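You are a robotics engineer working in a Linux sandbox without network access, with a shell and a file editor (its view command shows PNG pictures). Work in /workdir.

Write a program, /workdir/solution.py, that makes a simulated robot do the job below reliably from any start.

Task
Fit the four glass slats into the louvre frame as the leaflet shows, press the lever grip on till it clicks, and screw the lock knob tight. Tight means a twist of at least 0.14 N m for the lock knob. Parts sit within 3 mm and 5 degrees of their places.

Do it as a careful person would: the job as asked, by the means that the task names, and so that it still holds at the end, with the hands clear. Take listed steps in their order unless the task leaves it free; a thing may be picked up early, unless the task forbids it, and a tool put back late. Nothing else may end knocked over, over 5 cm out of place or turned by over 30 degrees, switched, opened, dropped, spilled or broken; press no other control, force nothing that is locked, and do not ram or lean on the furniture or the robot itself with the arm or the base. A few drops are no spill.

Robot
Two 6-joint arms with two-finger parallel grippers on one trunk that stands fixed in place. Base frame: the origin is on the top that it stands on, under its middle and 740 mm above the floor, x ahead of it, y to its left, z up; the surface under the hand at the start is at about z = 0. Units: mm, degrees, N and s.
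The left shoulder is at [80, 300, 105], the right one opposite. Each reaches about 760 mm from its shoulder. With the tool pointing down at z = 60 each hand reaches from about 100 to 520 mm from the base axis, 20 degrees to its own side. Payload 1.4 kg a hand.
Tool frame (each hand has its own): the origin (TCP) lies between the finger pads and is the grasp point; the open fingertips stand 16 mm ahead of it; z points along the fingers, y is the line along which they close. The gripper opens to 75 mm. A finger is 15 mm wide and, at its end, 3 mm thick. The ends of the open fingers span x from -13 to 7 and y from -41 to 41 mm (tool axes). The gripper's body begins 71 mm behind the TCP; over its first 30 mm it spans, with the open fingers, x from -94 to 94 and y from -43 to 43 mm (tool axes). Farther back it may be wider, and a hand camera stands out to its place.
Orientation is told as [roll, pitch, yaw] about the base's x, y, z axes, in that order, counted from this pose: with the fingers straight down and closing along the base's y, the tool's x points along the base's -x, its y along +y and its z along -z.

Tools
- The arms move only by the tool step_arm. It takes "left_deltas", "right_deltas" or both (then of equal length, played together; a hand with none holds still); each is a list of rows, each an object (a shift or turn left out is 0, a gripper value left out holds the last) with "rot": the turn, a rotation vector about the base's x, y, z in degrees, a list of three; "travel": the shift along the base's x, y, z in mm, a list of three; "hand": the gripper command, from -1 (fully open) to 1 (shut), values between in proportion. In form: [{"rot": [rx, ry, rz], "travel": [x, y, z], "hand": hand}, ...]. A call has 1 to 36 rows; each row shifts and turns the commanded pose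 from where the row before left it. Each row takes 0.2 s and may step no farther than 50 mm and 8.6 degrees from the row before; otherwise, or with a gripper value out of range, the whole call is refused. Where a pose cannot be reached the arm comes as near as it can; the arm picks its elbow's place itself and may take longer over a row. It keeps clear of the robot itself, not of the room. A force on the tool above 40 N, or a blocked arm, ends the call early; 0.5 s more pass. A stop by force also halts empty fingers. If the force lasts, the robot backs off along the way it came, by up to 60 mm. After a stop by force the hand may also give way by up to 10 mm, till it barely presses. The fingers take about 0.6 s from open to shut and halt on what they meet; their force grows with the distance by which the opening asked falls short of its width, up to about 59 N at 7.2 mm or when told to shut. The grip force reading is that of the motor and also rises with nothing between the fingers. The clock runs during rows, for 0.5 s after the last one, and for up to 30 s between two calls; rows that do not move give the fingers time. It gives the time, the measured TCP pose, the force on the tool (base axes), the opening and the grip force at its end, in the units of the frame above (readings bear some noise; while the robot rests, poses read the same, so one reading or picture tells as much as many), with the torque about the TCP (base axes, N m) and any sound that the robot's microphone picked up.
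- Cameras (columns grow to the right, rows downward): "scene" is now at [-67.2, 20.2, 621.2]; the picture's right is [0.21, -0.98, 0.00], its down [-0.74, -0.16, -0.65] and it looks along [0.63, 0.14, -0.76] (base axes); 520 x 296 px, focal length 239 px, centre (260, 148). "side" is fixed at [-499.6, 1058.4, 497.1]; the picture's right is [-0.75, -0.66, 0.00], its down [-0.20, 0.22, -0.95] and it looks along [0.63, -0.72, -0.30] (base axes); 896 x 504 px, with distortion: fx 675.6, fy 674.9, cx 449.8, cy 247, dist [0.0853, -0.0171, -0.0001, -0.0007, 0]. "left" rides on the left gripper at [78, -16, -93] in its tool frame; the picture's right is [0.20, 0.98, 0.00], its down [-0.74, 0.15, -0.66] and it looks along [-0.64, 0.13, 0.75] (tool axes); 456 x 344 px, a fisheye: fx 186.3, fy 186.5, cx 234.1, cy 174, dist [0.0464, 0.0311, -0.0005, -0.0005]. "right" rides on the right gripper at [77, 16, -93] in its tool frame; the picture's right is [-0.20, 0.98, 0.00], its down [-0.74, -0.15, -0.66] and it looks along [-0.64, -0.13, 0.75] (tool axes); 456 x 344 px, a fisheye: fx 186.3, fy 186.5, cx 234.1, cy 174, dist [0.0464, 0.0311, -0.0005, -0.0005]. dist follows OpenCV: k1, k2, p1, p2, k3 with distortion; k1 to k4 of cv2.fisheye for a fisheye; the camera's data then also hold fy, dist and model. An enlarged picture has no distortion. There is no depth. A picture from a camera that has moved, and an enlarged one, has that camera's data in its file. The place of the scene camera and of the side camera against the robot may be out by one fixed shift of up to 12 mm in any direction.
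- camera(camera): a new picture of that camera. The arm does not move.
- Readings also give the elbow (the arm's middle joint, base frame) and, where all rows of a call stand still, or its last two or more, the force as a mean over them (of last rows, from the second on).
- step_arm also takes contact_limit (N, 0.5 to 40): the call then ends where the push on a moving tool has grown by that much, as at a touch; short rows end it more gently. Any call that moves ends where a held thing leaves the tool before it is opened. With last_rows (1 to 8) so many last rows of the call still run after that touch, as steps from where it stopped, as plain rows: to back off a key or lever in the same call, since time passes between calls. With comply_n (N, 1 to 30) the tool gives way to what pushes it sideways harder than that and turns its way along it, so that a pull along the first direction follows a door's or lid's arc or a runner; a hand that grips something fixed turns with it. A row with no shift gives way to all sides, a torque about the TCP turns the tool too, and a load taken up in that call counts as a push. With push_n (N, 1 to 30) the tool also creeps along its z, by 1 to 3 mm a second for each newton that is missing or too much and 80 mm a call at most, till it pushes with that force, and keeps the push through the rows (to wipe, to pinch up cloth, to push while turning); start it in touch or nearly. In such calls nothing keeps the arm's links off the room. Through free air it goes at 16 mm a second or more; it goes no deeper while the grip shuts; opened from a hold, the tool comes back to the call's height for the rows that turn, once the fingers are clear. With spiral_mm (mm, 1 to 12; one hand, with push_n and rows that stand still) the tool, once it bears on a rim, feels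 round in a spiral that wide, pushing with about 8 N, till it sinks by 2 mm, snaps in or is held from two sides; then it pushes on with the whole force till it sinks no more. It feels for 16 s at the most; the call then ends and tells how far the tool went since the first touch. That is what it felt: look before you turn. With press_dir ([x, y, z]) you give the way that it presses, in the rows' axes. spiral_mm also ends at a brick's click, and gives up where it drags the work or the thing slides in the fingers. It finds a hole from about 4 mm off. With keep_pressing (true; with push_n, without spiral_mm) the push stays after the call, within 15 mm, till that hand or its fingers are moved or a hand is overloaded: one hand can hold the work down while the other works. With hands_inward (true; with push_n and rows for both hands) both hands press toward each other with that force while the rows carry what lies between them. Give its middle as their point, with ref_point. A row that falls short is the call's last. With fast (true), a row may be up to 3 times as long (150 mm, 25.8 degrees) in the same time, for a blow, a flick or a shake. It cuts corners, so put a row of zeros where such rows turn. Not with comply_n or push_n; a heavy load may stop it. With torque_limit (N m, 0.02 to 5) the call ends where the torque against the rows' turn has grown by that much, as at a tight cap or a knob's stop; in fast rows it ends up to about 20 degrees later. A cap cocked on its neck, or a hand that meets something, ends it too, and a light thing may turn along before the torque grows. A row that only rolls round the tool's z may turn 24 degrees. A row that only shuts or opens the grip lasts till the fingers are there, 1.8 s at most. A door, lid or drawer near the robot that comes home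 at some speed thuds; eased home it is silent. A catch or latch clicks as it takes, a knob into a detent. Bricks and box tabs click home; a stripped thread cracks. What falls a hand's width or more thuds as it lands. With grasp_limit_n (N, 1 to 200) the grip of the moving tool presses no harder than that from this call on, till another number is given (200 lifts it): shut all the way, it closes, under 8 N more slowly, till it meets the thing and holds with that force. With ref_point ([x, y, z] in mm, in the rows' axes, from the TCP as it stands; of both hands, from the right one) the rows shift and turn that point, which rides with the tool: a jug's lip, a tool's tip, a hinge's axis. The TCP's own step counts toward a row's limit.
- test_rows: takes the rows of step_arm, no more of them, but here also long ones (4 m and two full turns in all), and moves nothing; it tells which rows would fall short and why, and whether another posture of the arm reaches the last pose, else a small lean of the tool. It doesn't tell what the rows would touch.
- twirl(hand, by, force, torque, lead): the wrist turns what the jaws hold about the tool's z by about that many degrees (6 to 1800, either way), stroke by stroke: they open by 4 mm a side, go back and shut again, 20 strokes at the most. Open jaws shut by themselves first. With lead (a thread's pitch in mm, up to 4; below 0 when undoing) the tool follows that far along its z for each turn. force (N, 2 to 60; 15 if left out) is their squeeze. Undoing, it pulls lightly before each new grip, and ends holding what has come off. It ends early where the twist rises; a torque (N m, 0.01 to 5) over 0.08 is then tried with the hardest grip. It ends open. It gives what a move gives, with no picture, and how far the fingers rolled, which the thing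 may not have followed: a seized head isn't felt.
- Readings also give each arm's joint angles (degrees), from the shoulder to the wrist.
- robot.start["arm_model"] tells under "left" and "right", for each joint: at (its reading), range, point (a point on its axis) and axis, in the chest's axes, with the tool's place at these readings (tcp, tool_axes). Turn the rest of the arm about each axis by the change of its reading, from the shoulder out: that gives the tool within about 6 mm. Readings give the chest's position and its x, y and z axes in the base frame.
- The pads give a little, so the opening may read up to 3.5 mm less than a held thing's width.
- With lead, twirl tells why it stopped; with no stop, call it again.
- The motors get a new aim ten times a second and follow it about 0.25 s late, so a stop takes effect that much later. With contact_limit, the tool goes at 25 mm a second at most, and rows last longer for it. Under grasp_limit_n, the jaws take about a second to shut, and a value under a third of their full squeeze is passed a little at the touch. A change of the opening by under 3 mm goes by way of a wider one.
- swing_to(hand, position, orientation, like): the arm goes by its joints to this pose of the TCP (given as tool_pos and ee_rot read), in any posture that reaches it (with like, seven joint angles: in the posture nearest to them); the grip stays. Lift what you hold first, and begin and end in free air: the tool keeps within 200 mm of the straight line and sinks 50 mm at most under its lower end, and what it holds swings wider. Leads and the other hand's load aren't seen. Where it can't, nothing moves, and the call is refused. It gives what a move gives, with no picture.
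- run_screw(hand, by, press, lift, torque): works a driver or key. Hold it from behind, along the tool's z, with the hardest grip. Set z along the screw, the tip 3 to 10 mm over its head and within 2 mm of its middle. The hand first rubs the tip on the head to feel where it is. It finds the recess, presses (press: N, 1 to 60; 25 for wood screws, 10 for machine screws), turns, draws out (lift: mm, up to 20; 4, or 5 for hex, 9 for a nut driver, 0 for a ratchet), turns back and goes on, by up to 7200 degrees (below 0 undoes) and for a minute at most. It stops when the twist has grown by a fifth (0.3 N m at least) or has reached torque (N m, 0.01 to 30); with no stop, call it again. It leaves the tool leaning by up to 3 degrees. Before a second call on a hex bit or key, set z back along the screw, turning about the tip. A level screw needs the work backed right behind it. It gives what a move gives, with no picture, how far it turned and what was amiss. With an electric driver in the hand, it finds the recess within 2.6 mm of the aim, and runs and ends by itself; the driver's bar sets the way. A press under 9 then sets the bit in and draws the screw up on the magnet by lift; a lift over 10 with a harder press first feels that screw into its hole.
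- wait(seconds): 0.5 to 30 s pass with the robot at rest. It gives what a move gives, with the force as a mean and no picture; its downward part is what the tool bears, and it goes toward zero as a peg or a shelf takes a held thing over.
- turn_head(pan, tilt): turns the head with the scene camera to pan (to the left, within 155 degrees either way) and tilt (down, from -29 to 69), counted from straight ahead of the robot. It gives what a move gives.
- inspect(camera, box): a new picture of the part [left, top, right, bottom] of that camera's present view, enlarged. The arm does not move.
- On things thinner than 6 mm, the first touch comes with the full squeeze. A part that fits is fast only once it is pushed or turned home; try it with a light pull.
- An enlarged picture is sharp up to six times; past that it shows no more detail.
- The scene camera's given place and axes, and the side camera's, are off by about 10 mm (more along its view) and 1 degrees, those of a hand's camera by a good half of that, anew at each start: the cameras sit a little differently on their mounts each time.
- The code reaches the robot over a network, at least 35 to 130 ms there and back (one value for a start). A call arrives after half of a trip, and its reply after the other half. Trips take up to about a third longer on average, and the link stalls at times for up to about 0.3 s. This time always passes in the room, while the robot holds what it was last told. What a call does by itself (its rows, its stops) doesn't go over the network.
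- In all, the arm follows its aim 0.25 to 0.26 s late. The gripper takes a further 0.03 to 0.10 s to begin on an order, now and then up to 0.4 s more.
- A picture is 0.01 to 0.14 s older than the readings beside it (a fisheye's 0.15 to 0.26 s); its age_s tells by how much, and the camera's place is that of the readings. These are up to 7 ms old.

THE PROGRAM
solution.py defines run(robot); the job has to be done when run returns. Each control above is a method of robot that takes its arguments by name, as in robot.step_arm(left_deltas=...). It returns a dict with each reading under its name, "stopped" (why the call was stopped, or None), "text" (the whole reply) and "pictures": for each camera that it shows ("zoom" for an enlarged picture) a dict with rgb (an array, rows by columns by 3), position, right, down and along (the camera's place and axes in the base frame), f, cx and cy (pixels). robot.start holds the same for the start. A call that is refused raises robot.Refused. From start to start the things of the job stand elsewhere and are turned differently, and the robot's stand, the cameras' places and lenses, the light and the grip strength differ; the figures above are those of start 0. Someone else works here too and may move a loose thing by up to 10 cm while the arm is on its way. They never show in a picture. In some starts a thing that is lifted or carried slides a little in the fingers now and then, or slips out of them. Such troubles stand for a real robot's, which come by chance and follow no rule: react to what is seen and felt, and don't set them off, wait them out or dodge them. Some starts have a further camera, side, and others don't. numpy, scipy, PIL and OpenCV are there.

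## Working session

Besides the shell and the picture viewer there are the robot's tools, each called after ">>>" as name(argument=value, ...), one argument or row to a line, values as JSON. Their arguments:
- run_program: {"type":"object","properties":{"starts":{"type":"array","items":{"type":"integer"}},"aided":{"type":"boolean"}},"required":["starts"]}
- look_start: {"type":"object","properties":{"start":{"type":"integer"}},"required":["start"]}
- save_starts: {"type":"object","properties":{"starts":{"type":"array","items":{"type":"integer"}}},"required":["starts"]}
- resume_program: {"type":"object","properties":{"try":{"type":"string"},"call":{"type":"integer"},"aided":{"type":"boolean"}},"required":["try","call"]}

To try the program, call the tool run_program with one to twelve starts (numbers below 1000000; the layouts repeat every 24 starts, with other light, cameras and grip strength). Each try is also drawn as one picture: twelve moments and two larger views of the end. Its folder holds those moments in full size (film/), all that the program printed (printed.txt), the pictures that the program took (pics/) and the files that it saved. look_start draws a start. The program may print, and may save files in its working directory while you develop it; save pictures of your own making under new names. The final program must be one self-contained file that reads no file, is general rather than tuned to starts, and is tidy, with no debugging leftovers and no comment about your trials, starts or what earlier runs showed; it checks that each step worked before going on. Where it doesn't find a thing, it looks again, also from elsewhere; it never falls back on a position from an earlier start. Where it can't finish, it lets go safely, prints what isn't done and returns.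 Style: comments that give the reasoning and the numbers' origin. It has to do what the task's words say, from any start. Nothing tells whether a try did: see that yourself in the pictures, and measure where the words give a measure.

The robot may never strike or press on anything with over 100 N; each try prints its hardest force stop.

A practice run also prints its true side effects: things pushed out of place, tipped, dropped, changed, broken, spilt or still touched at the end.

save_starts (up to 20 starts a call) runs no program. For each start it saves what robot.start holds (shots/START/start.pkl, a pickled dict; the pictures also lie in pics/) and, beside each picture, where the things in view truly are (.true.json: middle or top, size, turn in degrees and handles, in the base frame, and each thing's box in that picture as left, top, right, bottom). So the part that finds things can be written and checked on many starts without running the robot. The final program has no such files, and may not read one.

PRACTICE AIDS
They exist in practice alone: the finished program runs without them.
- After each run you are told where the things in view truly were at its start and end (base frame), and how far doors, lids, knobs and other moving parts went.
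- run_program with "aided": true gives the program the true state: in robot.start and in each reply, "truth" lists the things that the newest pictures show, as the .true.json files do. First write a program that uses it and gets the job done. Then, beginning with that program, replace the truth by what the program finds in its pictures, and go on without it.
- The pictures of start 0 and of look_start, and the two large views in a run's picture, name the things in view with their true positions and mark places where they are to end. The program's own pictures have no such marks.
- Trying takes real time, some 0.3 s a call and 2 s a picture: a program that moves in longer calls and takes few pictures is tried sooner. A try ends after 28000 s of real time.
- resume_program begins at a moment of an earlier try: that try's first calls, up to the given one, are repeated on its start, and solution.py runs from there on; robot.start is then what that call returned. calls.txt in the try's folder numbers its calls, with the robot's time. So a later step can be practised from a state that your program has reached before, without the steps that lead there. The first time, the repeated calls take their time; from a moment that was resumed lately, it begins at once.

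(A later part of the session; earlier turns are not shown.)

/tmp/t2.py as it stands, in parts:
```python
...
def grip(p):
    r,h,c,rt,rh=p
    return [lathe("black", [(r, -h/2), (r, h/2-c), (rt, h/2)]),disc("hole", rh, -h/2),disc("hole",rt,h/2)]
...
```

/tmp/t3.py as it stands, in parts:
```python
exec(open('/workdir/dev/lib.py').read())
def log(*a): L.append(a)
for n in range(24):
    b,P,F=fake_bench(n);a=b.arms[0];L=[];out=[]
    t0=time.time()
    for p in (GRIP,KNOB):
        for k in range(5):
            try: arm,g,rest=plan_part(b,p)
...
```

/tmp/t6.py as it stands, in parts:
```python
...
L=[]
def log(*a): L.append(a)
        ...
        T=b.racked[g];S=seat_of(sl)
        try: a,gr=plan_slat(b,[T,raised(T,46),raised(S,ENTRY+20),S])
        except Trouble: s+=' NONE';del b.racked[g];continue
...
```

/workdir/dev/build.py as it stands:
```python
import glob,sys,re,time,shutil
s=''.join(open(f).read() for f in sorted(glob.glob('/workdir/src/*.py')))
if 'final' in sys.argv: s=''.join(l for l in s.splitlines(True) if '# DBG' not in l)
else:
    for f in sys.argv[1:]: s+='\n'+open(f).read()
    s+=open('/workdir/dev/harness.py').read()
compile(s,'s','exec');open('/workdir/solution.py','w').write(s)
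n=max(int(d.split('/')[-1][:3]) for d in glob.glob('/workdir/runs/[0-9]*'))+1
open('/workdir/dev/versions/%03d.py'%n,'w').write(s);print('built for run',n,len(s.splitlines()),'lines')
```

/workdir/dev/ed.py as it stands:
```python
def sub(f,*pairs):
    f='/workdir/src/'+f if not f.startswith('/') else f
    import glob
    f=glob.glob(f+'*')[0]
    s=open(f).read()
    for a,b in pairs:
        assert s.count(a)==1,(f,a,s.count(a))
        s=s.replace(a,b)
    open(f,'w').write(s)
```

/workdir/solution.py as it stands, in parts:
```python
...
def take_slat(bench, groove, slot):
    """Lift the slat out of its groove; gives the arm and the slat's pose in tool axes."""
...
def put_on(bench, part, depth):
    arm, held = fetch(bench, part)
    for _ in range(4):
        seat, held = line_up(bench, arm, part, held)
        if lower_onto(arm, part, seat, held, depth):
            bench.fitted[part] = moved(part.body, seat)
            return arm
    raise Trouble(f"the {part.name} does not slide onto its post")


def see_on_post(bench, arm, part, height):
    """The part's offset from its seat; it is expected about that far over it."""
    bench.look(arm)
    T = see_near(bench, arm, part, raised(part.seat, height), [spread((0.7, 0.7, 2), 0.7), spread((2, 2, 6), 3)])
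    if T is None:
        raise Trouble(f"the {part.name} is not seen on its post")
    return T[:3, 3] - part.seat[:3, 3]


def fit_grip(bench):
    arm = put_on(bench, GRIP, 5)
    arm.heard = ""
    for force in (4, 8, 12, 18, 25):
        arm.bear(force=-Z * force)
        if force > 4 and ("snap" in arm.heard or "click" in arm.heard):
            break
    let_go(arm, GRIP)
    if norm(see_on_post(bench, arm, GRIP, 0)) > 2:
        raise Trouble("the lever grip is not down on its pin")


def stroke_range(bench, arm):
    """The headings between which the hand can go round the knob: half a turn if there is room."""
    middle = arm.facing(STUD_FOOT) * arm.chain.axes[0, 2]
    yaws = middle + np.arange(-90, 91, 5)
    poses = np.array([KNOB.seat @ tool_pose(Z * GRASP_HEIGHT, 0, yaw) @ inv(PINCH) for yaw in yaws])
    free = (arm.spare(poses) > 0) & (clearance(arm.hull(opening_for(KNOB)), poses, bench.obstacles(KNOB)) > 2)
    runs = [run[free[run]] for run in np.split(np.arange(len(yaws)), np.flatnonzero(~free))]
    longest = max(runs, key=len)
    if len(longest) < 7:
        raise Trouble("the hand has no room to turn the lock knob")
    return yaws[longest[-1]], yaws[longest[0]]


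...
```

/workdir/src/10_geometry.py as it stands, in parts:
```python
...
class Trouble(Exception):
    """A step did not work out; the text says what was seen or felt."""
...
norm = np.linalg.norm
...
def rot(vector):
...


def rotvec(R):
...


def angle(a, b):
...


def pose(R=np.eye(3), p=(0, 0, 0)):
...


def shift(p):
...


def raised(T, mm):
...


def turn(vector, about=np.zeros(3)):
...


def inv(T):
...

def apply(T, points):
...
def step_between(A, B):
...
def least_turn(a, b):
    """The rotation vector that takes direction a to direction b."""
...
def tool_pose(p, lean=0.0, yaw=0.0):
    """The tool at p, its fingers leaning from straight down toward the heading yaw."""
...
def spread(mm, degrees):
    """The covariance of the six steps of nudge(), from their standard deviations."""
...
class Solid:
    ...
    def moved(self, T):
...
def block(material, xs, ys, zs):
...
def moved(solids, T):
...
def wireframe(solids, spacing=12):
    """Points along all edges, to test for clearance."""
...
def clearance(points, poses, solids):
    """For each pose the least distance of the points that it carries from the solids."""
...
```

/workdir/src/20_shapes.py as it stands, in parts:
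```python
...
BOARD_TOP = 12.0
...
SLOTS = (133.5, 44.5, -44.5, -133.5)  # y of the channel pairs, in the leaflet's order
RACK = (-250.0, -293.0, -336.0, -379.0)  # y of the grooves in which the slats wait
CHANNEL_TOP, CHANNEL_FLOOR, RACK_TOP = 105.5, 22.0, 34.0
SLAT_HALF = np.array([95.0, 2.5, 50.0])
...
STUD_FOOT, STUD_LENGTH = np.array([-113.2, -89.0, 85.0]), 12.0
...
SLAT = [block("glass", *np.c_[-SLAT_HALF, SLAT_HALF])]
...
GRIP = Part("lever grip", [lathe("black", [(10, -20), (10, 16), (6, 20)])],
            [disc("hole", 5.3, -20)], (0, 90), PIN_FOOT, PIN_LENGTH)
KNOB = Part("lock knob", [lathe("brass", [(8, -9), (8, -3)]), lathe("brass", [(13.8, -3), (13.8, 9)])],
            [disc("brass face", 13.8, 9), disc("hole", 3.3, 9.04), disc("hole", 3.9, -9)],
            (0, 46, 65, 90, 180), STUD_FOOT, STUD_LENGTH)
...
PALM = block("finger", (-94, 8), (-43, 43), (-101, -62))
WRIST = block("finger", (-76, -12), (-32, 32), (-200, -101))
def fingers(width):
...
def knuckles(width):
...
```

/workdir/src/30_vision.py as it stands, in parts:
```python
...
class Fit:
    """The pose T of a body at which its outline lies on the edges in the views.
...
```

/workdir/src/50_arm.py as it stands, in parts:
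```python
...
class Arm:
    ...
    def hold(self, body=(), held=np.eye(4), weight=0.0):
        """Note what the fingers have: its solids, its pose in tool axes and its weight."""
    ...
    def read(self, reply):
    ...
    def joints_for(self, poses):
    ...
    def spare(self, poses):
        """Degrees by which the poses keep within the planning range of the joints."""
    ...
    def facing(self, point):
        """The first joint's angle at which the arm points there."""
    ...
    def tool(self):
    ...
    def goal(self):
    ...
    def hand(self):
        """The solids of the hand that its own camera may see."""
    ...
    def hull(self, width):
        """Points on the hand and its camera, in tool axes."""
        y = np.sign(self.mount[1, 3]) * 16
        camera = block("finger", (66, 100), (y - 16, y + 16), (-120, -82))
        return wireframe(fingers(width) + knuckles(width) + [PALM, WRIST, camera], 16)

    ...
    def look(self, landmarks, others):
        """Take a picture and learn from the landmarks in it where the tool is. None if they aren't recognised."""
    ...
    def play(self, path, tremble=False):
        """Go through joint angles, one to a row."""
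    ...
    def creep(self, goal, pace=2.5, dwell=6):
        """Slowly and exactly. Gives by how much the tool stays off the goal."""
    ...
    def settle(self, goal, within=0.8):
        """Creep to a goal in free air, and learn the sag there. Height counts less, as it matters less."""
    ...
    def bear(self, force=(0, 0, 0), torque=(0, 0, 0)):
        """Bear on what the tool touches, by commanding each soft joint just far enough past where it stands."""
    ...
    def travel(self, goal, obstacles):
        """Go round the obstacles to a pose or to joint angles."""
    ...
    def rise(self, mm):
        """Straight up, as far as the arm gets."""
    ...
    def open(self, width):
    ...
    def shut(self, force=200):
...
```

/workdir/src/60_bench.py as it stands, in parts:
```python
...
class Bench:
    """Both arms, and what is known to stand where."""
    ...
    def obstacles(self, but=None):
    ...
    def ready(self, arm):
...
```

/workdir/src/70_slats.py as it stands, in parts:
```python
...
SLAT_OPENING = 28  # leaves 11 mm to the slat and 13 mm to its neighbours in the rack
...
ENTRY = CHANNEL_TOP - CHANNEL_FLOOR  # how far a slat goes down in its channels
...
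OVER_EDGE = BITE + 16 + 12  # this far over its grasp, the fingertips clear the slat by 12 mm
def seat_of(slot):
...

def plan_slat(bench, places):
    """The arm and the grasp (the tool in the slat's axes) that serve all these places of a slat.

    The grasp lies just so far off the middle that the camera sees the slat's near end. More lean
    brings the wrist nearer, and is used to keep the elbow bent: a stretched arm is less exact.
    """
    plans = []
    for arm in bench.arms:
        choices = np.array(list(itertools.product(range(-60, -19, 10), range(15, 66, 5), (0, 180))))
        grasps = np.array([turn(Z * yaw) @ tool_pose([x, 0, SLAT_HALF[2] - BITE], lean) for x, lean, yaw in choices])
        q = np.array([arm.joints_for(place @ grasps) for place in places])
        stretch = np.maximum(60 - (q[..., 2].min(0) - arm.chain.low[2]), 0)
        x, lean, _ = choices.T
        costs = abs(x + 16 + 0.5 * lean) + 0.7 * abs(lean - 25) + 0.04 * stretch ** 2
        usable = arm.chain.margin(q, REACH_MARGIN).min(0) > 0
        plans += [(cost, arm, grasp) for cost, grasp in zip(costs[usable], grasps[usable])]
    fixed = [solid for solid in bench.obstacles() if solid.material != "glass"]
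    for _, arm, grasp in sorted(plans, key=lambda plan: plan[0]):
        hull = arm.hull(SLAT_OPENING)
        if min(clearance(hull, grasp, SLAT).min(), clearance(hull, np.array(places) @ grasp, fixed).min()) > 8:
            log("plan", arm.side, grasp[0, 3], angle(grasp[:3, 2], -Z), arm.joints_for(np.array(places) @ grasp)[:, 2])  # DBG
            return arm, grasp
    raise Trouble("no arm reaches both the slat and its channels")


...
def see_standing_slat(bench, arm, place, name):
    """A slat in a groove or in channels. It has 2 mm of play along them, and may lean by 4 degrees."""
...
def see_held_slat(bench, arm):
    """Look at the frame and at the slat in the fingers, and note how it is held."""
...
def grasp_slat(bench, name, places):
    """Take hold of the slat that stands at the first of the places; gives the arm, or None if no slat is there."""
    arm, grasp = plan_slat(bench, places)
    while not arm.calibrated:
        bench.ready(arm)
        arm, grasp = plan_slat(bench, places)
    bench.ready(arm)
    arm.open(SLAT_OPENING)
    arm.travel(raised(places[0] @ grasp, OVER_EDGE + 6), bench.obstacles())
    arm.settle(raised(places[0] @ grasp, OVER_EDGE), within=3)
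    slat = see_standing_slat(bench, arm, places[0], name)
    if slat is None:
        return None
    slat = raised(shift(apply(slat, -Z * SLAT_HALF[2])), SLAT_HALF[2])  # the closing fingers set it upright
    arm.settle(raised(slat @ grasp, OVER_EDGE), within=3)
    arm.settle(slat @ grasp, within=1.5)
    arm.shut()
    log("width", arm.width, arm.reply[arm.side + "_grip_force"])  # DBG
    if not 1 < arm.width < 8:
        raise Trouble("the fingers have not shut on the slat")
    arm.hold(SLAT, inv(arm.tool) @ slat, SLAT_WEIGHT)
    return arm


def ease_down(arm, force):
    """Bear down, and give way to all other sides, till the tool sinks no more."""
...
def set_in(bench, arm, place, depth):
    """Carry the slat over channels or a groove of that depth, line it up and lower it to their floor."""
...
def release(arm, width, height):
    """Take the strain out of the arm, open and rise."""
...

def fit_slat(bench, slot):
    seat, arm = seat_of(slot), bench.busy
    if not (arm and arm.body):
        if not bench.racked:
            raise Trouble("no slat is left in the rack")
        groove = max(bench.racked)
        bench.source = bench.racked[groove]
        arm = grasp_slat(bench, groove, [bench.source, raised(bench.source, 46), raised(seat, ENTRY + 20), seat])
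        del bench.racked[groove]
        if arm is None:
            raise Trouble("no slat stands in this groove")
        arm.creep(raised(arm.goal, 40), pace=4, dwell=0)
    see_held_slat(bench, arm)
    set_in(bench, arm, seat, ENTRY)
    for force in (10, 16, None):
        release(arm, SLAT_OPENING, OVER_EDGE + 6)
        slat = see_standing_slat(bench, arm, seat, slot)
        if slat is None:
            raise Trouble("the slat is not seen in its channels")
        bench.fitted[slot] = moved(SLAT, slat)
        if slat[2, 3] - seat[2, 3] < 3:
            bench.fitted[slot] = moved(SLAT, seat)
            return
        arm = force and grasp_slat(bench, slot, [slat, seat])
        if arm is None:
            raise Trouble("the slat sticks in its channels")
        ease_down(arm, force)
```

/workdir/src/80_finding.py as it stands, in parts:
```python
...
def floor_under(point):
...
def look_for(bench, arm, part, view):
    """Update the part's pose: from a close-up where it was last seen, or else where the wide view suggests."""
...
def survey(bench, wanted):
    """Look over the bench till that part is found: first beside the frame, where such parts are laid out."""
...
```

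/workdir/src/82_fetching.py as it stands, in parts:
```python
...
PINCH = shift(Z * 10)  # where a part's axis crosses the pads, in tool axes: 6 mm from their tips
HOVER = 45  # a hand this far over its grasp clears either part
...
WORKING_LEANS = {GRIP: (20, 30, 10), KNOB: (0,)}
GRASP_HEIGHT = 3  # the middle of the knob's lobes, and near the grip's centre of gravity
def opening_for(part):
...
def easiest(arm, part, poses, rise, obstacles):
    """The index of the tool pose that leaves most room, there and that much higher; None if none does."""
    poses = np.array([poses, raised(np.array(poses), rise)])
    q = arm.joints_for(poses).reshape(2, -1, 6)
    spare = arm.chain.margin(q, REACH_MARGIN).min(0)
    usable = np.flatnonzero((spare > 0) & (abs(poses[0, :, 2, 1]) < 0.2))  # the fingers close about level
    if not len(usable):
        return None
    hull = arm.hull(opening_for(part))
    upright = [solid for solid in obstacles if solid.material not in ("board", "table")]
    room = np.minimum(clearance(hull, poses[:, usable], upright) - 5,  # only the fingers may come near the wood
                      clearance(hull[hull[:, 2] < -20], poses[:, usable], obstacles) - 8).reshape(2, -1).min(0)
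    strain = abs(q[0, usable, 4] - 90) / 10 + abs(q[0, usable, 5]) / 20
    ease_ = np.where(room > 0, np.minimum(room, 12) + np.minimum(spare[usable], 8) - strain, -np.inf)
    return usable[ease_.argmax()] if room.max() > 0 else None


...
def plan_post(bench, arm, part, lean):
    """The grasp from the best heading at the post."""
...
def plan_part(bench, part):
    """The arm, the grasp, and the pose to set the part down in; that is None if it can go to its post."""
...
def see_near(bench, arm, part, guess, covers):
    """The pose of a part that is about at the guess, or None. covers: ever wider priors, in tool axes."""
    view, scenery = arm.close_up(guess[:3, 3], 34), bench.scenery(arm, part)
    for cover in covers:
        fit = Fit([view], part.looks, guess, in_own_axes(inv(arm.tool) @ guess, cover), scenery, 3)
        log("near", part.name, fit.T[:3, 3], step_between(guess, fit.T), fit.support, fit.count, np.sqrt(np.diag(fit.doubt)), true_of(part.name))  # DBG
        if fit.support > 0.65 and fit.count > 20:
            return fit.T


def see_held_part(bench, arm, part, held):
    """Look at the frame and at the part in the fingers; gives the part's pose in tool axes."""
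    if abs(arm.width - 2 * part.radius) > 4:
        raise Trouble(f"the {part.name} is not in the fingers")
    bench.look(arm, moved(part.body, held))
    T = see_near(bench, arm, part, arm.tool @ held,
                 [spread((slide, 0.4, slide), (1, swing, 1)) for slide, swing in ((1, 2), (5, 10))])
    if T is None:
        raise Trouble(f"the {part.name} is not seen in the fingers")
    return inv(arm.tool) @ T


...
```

```bash
cd /workdir && python3 - <<'E'
import sys;sys.path.insert(0,'dev')
from ed import sub
sub('50',('''        return wireframe(fingers(width) + knuckles(width) + [PALM, WRIST, camera], 16)''','''        bracket = block("finger", (8, 66), (y - 16, y + 16), (-110, -78))
        return wireframe(fingers(width) + knuckles(width) + [PALM, WRIST, camera, bracket], 16)'''))
sub('70',('def plan_slat(bench, places)','def plan_slat(bench, name, places)'),
('''    fixed = [solid for solid in bench.obstacles() if solid.material != "glass"]
''',''),
('''        hull = arm.hull(SLAT_OPENING)
        if min(clearance(hull, grasp, SLAT).min(), clearance(hull, np.array(places) @ grasp, fixed).min()) > 8:''',
'''        hull, poses = arm.hull(SLAT_OPENING), np.array(places) @ grasp
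        if min(*clearance(hull, grasp, SLAT), *clearance(hull, poses, bench.obstacles(name))) > 3.5:'''),
('''    arm, grasp = plan_slat(bench, places)
    while''','''    arm, grasp = plan_slat(bench, name, places)
    while'''),('plan_slat(bench, places)','plan_slat(bench, name, places)'))
sub('82',('''    upright = [solid for solid in obstacles if solid.material not in ("board", "table")]
    room = np.minimum(clearance(hull, poses[:, usable], upright) - 5,  # only the fingers may come near the wood
''','''    floor = ("board", "table") if floor_under(apply(poses[0, 0], PINCH[:3, 3])) else ("table",)
    upright = [solid for solid in obstacles if solid.material not in floor]
    room = np.minimum(clearance(hull, poses[:, usable], upright) - 4,  # only the fingers may come near the floor
'''))
s=open('src/82_fetching.py').read()
s=s[:s.index('def see_held_part')]+'''def see_held_part(bench, arm, part):
    """Look at the frame and at the part in the fingers, and note how it is held."""
    if abs(arm.width - 2 * part.radius) > 4:
        raise Trouble(f"the fingers do not hold the {part.name} by its sides")
    bench.look(arm)
    T = see_near(bench, arm, part, arm.tool @ arm.held,
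                 [spread((slide, 0.4, slide), (1, swing, 1)) for slide, swing in ((1, 2), (4, 8), (7, 20))])
    if T is None:
        raise Trouble(f"the {part.name} is not seen in the fingers")
    arm.held = inv(arm.tool) @ T


def reach_for(bench, part):
    """Bring the open fingers round the part, following it if it has moved. Gives the plan."""
    for _ in range(6):
        if part not in bench.loose:
            survey(bench, part)
        planned, (arm, grasp, rest) = bench.loose[part], plan_part(bench, part)
        log("plan", part.name, arm.side, angle(-grasp[:3, 2], Z), arm.joints_for(planned @ grasp)[0], None if rest is None else (rest[:3, 3], angle(rest[:3, 2], Z)))  # DBG
        bench.ready(arm)
        arm.open(opening_for(part))
        arm.travel(raised(planned @ grasp, HOVER), bench.obstacles())
        arm.settle(raised(planned @ grasp, HOVER), within=2)
        for height in (HOVER, 0, 0, 0):
            if not look_for(bench, arm, part, bench.look(arm)):
                break
            T = bench.loose[part]
            if norm(T[:3, 3] - planned[:3, 3]) > 9 or angle(T[:3, 2], planned[:3, 2]) > 12:
                break
            if height == 0 and norm((T @ grasp)[:3, 3] - arm.tool[:3, 3]) < 1.5:
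                return arm, grasp, rest
            if height:
                arm.creep(raised(T @ grasp, HOVER - 10), pace=4, dwell=2)
            arm.settle(T @ grasp, within=1)
        arm.rise(HOVER - height)
    raise Trouble(f"the fingers don't get round the {part.name}")


def set_down(bench, arm, part, rest):
    arm.travel(raised(rest, HOVER) @ inv(arm.held), bench.obstacles())
    arm.settle(raised(rest, 12) @ inv(arm.held), within=1.5)
    with contextlib.suppress(Trouble):  # it can be set down unseen too
        see_held_part(bench, arm, part)
    arm.creep(raised(rest, -1) @ inv(arm.held))
    release(arm, opening_for(part), 30)
    bench.loose[part] = rest
    look_for(bench, arm, part, bench.look(arm))


def fetch(bench, part):
    """Get the part into a grasp in which it can go on its post; gives the arm."""
    for _ in range(5):
        arm, grasp, rest = reach_for(bench, part)
        arm.shut()
        log("width", arm.width, arm.reply[arm.side + "_grip_force"])  # DBG
        bench.source = bench.loose.pop(part)
        middle = apply(inv(arm.tool), bench.source[:3, 3])
        arm.hold(part.body, pose(grasp[:3, :3].T, middle * [1, 0, 1]))  # the pads square it and centre it
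        arm.rise(HOVER)
        see_held_part(bench, arm, part)
        if rest is None:
            return arm
        set_down(bench, arm, part, rest)
    raise Trouble(f"the {part.name} can't be stood upright")


def line_up(bench, arm, part):
    """Hold the part 4 mm over its post. Gives its seat as turned to suit the arm."""
    lean = angle(arm.held[:3, 2], -Z)
    grasp = plan_post(bench, arm, part, min(WORKING_LEANS[part], key=lambda planned: abs(planned - lean)))
    if grasp is None:
        raise Trouble(f"the hand does not get the {part.name} to its post in this grasp")
    spin = rotvec((grasp @ arm.held)[:3, :3])
    seat = part.seat @ turn(Z * np.copysign(norm(spin), spin[2]))
    arm.travel(raised(seat, part.post_length + 14) @ inv(arm.held), bench.obstacles())
    for height in (10, 4, 4, 4, 4):
        above = raised(seat, part.post_length + height)
        arm.settle(above @ inv(arm.held), within=0.6 if height == 4 else 3)
        see_held_part(bench, arm, part)
        off = apply(inv(above) @ arm.tool @ arm.held, -Z * part.half)
        log("off", off[:2], step_between(above, arm.tool @ arm.held))  # DBG
        if height == 4 and norm(off[:2]) < 0.8:
            break
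    return seat


'''
open('src/82_fetching.py','w').write(s)
sub('82',('''    for cover in covers:
        fit = Fit([view], part.looks''','''    best, found = 0.62, None
    for cover in covers:
        fit = Fit([view], part.looks'''),
('''        if fit.support > 0.65 and fit.count > 20:
            return fit.T
''','''        if fit.support > best and fit.count > 20:
            best, found = fit.support + 0.04, fit.T  # a later, wilder try has to be clearly better
        if best > 0.88:
            break
    # Its spin about its own axis does not show, so it keeps that of the guess.
    return None if found is None else pose(rot(least_turn(guess[:3, 2], found[:3, 2])) @ guess[:3, :3], found[:3, 3])
'''))
E
cat > src/84_fastening.py <<'E'
# ---------------------------------------------------------------- fastening grip and knob

THREAD, PITCH = 6.0, 1.0  # the knob slides down to 6 mm over its seat; from there an M6 thread takes it
# The twist is read with up to 0.23 N m of the wrist's friction in it, so 0.4 makes sure of the 0.14 asked for.
TIGHT = 0.4
SNUG = 0.19  # while the knob runs freely, the twist reads 0.12 N m at most
LIGHT_GRIP = 12  # N; the pads then slip before the thread comes to harm


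def put_on(bench, part, depth):
    """Fetch the part and slide it down its post till it is that far over its seat. Gives the arm, still holding it."""
    arm = fetch(bench, part)
    for _ in range(5):
        seat = line_up(bench, arm, part)
        for height in np.linspace(part.post_length - 4, depth - 1, int(part.post_length / 6)):
            if arm.creep(raised(seat, height) @ inv(arm.held), dwell=3)[2] > 4.5:
                break
        ease_down(arm, 3)
        see_held_part(bench, arm, part)
        mouth = apply(arm.tool @ arm.held, -Z * part.half) - apply(seat, -Z * part.half)
        log("mouth", mouth)  # DBG
        if mouth[2] < (depth + part.post_length) / 2 + 0.5 and norm(mouth[:2]) < 3:
            bench.fitted[part] = moved(part.body, seat)
            arm.hold()
            return arm
        arm.creep(raised(seat, part.post_length + 8) @ inv(arm.held), pace=4, dwell=0)
    raise Trouble(f"the {part.name} does not slide onto its post")


def see_on_post(bench, arm, part, height):
    """The part's offset from its seat; it is expected about that far over it."""
    bench.look(arm)
    bench.fitted.pop(part, None)
    T = see_near(bench, arm, part, raised(part.seat, height), [spread((0.7, 0.7, 2), 0.7), spread((2, 2, 6), 3)])
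    if T is None or norm(T[:2, 3] - part.seat[:2, 3]) > 3:
        raise Trouble(f"the {part.name} is not seen on its post")
    bench.fitted[part] = moved(part.body, T)
    return T[:3, 3] - part.seat[:3, 3]


def grasp_on_post(bench, part, height):
    """Take a fresh hold of a part that is on its post; gives the arm."""
    for arm, lean in itertools.product(bench.arms, WORKING_LEANS[part]):
        grasp = plan_post(bench, arm, part, lean)
        if grasp is not None:
            bench.ready(arm)
            arm.open(opening_for(part))
            arm.travel(raised(part.seat @ grasp, part.post_length + 14), bench.obstacles())
            arm.settle(arm.goal, within=2)
            arm.settle(shift(see_on_post(bench, arm, part, height)) @ part.seat @ grasp, within=1)
            arm.shut()
            return arm
    raise Trouble(f"no hand gets at the {part.name} on its post")


def fit_grip(bench):
    arm = grasp_on_post(bench, GRIP, 3) if GRIP in bench.fitted else put_on(bench, GRIP, 5)
    for force in (4, 8, 12, 18, 25):
        arm.bear(force=-Z * force)
        clicked = "snap" in arm.heard or "click" in arm.heard
        if clicked and force > 4:
            break
    release(arm, opening_for(GRIP), 30)
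    if norm(see_on_post(bench, arm, GRIP, 0)) > (3 if clicked else 1.8):
        raise Trouble("the lever grip is not down on its pin")


def stroke_range(bench, arm):
    """The headings between which the hand can go round the knob: half a turn if there is room."""
    middle = arm.facing(STUD_FOOT) * arm.chain.axes[0, 2] + rotvec(arm.base[:3, :3])[2]
    yaws = middle + np.arange(-90, 91, 5)
    poses = np.array([round_knob(np.zeros(3), yaw) for yaw in yaws])
    free = (arm.spare(poses) > 0) & (clearance(arm.hull(opening_for(KNOB)), poses, bench.obstacles(KNOB)) > 2)
    runs = [run[free[run]] for run in np.split(np.arange(len(yaws)), np.flatnonzero(~free))]
    longest = max(runs, key=len)
    if len(longest) < 7:
        raise Trouble("the hand has no room to turn the lock knob")
    return yaws[longest[-1]], yaws[longest[0]]


def round_knob(offset, yaw):
    """The tool's pose when it holds the knob at that offset from its seat."""
    return shift(offset) @ KNOB.seat @ tool_pose(Z * GRASP_HEIGHT, 0, yaw) @ inv(PINCH)


def swing(arm, offset, start, end, dwell=0):
    yaws = np.r_[np.linspace(start, end, int(abs(end - start) / 5.7) + 2)[1:], [end] * dwell]
    arm.play(arm.joints_for([round_knob(offset, yaw) for yaw in yaws]), tremble=True)


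def stroke(arm, offset, first, last):
    """Turn the knob clockwise with a light grip. Gives the heading reached, and whether the knob resists."""
    arm.shut(LIGHT_GRIP)
    # Near its seat the twist is read every 17 degrees: turned much past the stop, the fingers slip off.
    yaws = np.linspace(first, last, int((first - last) / (17 if offset[2] < 2.6 else 91)) + 2)
    for start, end in zip(yaws, yaws[1:]):
        swing(arm, offset, start, end)
        log("stroke", end, offset, arm.force, arm.moment, arm.width, arm.q[5] - arm.wanted[5])  # DBG
        if arm.moment[2] > SNUG:
            return end, True
    return last, False


def tighten(arm):
    """Twist ever harder with the full grip; tells whether the knob came to hold the twist."""
    arm.shut()
    held = 0
    for torque in np.linspace(0.5, 1.2, 15):  # about half of it arrives: pads and gears give
        arm.bear(torque=-Z * torque)
        held += arm.moment[2] > TIGHT
        if held == 2 or arm.moment[2] > 1.4 * TIGHT:
            return True
    return False


def fit_knob(bench):
    arm = grasp_on_post(bench, KNOB, THREAD / 2) if KNOB in bench.fitted else put_on(bench, KNOB, THREAD)
    first, last = stroke_range(bench, arm)
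    middle, offset = (first + last) / 2, Z * THREAD / 2
    yaw = middle + rotvec(arm.goal[:3, :3] @ round_knob(offset, middle)[:3, :3].T)[2]
    log("strokes", first, last, yaw)  # DBG
    release(arm, opening_for(KNOB), 0)
    snug = False
    for count in range(int(2 * THREAD / PITCH * 360 / (first - last))):
        if count % 3 == 0 or snug:
            offset = see_on_post(bench, arm, KNOB, offset[2])
        swing(arm, offset, yaw, middle if snug else first, dwell=2)
        if snug:
            arm.settle(round_knob(offset, middle))
            if tighten(arm):
                break
            yaw, snug = middle + rotvec(arm.tool[:3, :3] @ round_knob(offset, middle)[:3, :3].T)[2], False
            arm.bear()
        else:
            offset = offset - Z * min(PITCH * (first - last) / 360, offset[2])
            yaw, snug = stroke(arm, offset, first, last)
        arm.open(opening_for(KNOB))
    else:
        raise Trouble("the lock knob does not come tight")
    release(arm, opening_for(KNOB), 26)
    if norm(see_on_post(bench, arm, KNOB, offset[2])) > 2.8:
        raise Trouble("the lock knob is tight but not down on its seat")


E
cat > src/90_run.py <<'E'
# ---------------------------------------------------------------- the job

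def empty_hand(bench, arm):
    """Put what the hand holds back where it was taken from."""
    if arm.body is SLAT:
        set_in(bench, arm, bench.source, RACK_TOP - BOARD_TOP)
        release(arm, SLAT_OPENING, OVER_EDGE + 6)
        bench.racked[bench.source[1, 3]] = bench.source
    else:
        set_down(bench, arm, GRIP if arm.body is GRIP.body else KNOB, bench.source)


def find_lost(bench, arm, body, last):
    """See whether a thing that left the fingers at the pose last has dropped into a place made for it."""
    if body is SLAT:
        name = min(RACK + SLOTS, key=lambda y: abs(y - last[1, 3]))
        place = seat_of(name) if name in SLOTS else shift([0, name, BOARD_TOP + SLAT_HALF[2]])
        if name not in {**bench.racked, **bench.fitted} and see_standing_slat(bench, arm, place, name) is not None:
            if name in SLOTS:
                bench.fitted[name] = moved(SLAT, place)
            else:
                bench.racked[name] = place
        return
    part = GRIP if body is GRIP.body else KNOB
    if norm(last[:2, 3] - part.seat[:2, 3]) < 15:
        see_on_post(bench, arm, part, 5)
    else:
        look_for(bench, arm, part, bench.look(arm))


def recover(bench):
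    """After trouble, get the busy hand empty and clear of the work."""
    arm = bench.busy
    if arm is None:
        return
    if arm.body and arm.width > 1:
        return empty_hand(bench, arm)
    body, last = arm.body, arm.tool @ arm.held
    release(arm, np.clip(arm.width + 12, SLAT_OPENING, opening_for(KNOB)), HOVER)
    if body:
        find_lost(bench, arm, body, last)


def persist(bench, step, *details):
    """Try a step up to five times; tells whether it worked."""
    for _ in range(5):
        try:
            step(bench, *details)
            return True
        except Trouble as trouble:
            print("Trouble:", trouble)
            log("TROUBLE", trouble)  # DBG
        for _ in range(2):
            try:
                recover(bench)
                break
            except Trouble as trouble:
                print("While recovering:", trouble)
                log("TROUBLE recovering", trouble)  # DBG
    return False


def stand_back(bench):
    """Park with an empty hand. What can't be put back is lowered till something bears it."""
    arm = bench.busy
    with contextlib.suppress(Trouble):
        if arm and arm.body:
            ease_down(arm, 4)
            release(arm, arm.width + 20, HOVER)
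    persist(bench, Bench.park)


def run(robot):
    bench = Bench(robot)
    steps = [(f"slat {number}", fit_slat, slot) for number, slot in enumerate(SLOTS, 1)]
    steps += [("the lever grip", fit_grip), ("the lock knob", fit_knob)]
    if persist(bench, Bench.begin):
        while steps and persist(bench, *steps[0][1:]):
            steps.pop(0)
    stand_back(bench)
    print("Not done: " + ", ".join(step[0] for step in steps) if steps else "The louvre is assembled.")
E
python3 - <<'E'
import sys;sys.path.insert(0,'dev')
from ed import sub
s=open('src/70_slats.py').read()
s=s[:s.index('def fit_slat')]+'''def take_slat(bench, slot):
    """Lift the nearest slat out of the rack, with the arm that can take it to that slot."""
    if not bench.racked:
        raise Trouble("no slat is left in the rack")
    groove, seat = max(bench.racked), seat_of(slot)
    bench.source = bench.racked[groove]
    places = [bench.source, raised(bench.source, 46), raised(seat, ENTRY + 20), seat]
    arm = grasp_slat(bench, groove, places) or grasp_slat(bench, groove, places)
    del bench.racked[groove]
    if arm is None:
        raise Trouble("no slat stands in this groove")
    arm.creep(raised(arm.goal, 40), pace=4, dwell=0)
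    see_held_slat(bench, arm)


def fit_slat(bench, slot):
    seat = seat_of(slot)
    if slot not in bench.fitted:
        if not (bench.busy and bench.busy.body):
            take_slat(bench, slot)
        set_in(bench, bench.busy, seat, ENTRY)
        bench.fitted[slot] = moved(SLAT, seat)
        release(bench.busy, SLAT_OPENING, OVER_EDGE + 6)
    for force in (8, 12, 16):
        slat = see_standing_slat(bench, bench.busy, seat, slot)
        if slat is not None and slat[2, 3] - seat[2, 3] < 3:
            return
        arm = grasp_slat(bench, slot, [seat if slat is None else slat, seat])
        if arm is None:
            del bench.fitted[slot]
            raise Trouble("the slat is not seen in its channels")
        ease_down(arm, force)
        release(arm, SLAT_OPENING, OVER_EDGE + 6)
    raise Trouble("the slat sticks in its channels")


'''
open('src/70_slats.py','w').write(s)
sub('84',('''    arm = fetch(bench, part)
''','''    arm = fetch(bench, part)
    arm.heard = ""
'''))
E
sed -i 's/plan_slat(b,\[/plan_slat(b,g,[/' /tmp/t6.py; python3 /tmp/t6.py; python3 /tmp/t3.py; python3 dev/build.py
```

```text
(315, 90)  | l x-40 l55 e50 42 45 | r x-60 l60 e45 43 46 | r x-40 l45 e69 32 34 | r x-30 l25 e75 27 27 1.3
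(315, 140)  | l x-40 l45 e65 35 34 | l x-40 l55 e54 42 39 | r x-40 l55 e60 35 37 | r x-30 l30 e66 28 30 1.5
(315, 190)  | l x-30 l25 e65 40 40 | l x-40 l45 e68 32 36 | l x-40 l55 e58 33 37 | r x-40 l45 e65 32 34 1.7
(315, 240)  | l x-30 l25 e81 44 47 | l x-30 l25 e68 32 34 | l x-40 l45 e71 34 33 | l x-50 l65 e70 29 33 1.9
(315, 290)  | l x-30 l25 e93 50 50 | l x-30 l25 e83 39 41 | l x-30 l25 e70 25 30 | l x-30 l30 e58 28 27 2.7
(365, 90)  | l x-50 l65 e62 40 44 | r x-60 l60 e47 42 47 | r x-40 l45 e65 32 34 | r x-30 l25 e66 24 26 1.1
(365, 140)  | l x-40 l50 e67 33 33 | l x-60 l65 e66 42 46 | r x-40 l55 e59 37 39 | r x-30 l35 e64 28 30 1.5
(365, 190)  | l x-30 l30 e61 37 37 | l x-40 l50 e69 35 34 | l x-40 l55 e56 35 35 | r x-40 l50 e67 31 33 1.7
(365, 240)  | l x-30 l25 e73 40 42 | l x-30 l30 e64 31 33 | l x-40 l45 e67 31 31 | l x-50 l65 e72 32 32 1.6
(365, 290)  | l x-30 l25 e85 44 45 | l x-30 l25 e75 35 35 | l x-30 l30 e67 30 29 | l x-40 l45 e69 28 28 1.9
0 [365. 190.] ['grip l l65 ->(-130,360) t90', 'grip l l60 ->(-130,360) t12', 'grip l l20 ', 'knob l l40 ->(-130,360) t0', 'knob l l0 '] [  43.94 -136.06] 2.6
1 [365. 190.] ['grip l l20 ', 'knob l l75 ->(-130,360) t46', 'knob l l15 ->(-130,360) t0', 'knob l l0 '] [  43.93 -136.07] 1.4
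2 [365. 190.] ['grip l l20 ', 'knob l l0 '] [  43.93 -136.07] 0.2
3 [365. 190.] ['grip l l20 ', 'knob l l0 '] [  43.93 -136.07] 0.2
4 [315. 290.] ['grip l l20 ', 'knob l l5 ->(-130,360) t0', 'knob l l0 '] [  55.01 -124.99] 0.4
5 [365.  90.] ['grip l l20 ', 'knob l l0 '] [  32.69 -147.31] 0.2
6 [315. 140.] ['grip l l20 ', 'knob l l0 '] [  29.65 -150.35] 0.1
7 [315. 190.] ['grip l l70 ->(-130,360) t90', 'grip l l60 ->(-130,360) t12', 'grip l l20 ', 'knob l l0 '] [  35.47 -144.53] 2.3
8 [315. 240.] ['grip l l75 ->(-130,360) t90', 'grip l l60 ->(-130,360) t12', 'grip l l20 ', 'knob l l0 '] [  43.6 -136.4] 2.7
9 [315. 240.] ['grip l l20 ', 'knob l l0 '] [  43.54 -136.46] 0.2
10 [365. 290.] ['grip l l20 ', 'knob l l0 '] [  62.68 -117.32] 0.2
11 [315.  90.] ['grip l l20 ', 'knob l l0 '] [  25.38 -154.62] 0.2
12 [365. 190.] ['grip l l20 ', 'knob l l0 '] [  43.96 -136.04] 0.1
13 [365. 140.] ['grip l l20 ', 'knob l l0 '] [  37.6 -142.4] 0.1
14 [365.  90.] ['grip l l20 ', 'knob l l0 '] [  32.66 -147.34] 0.1
15 [365. 190.] ['grip l l20 ', 'knob l l0 '] [  43.93 -136.07] 0.1
16 [365. 190.] ['grip l l65 ->(-130,360) t90', 'grip l l60 ->(-130,360) t12', 'grip l l20 ', 'knob l l0 '] [  43.97 -136.03] 2.1
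17 [315. 140.] ['grip l l20 ', 'knob l l0 '] [  29.62 -150.38] 0.2
18 [315. 190.] ['grip l l20 ', 'knob l l0 '] [  35.5 -144.5] 0.1
19 [365. 140.] ['grip l l0 ->(-70,360) t0', 'grip l l20 ', 'knob l l0 '] [  37.61 -142.39] 0.3
20 [365. 190.] ['grip l l20 ', 'knob l l0 '] [  43.93 -136.07] 0.1
21 [365. 190.] ['grip l l0 ->(-130,360) t0', 'grip l l20 ', 'knob l l0 '] [  43.93 -136.07] 0.4
22 [365. 240.] ['grip l l20 ', 'knob l l0 '] [  52.19 -127.81] 0.1
23 [365. 190.] ['grip l l20 ', 'knob l l0 '] [  43.94 -136.06] 0.1
built for run 23 1773 lines
```

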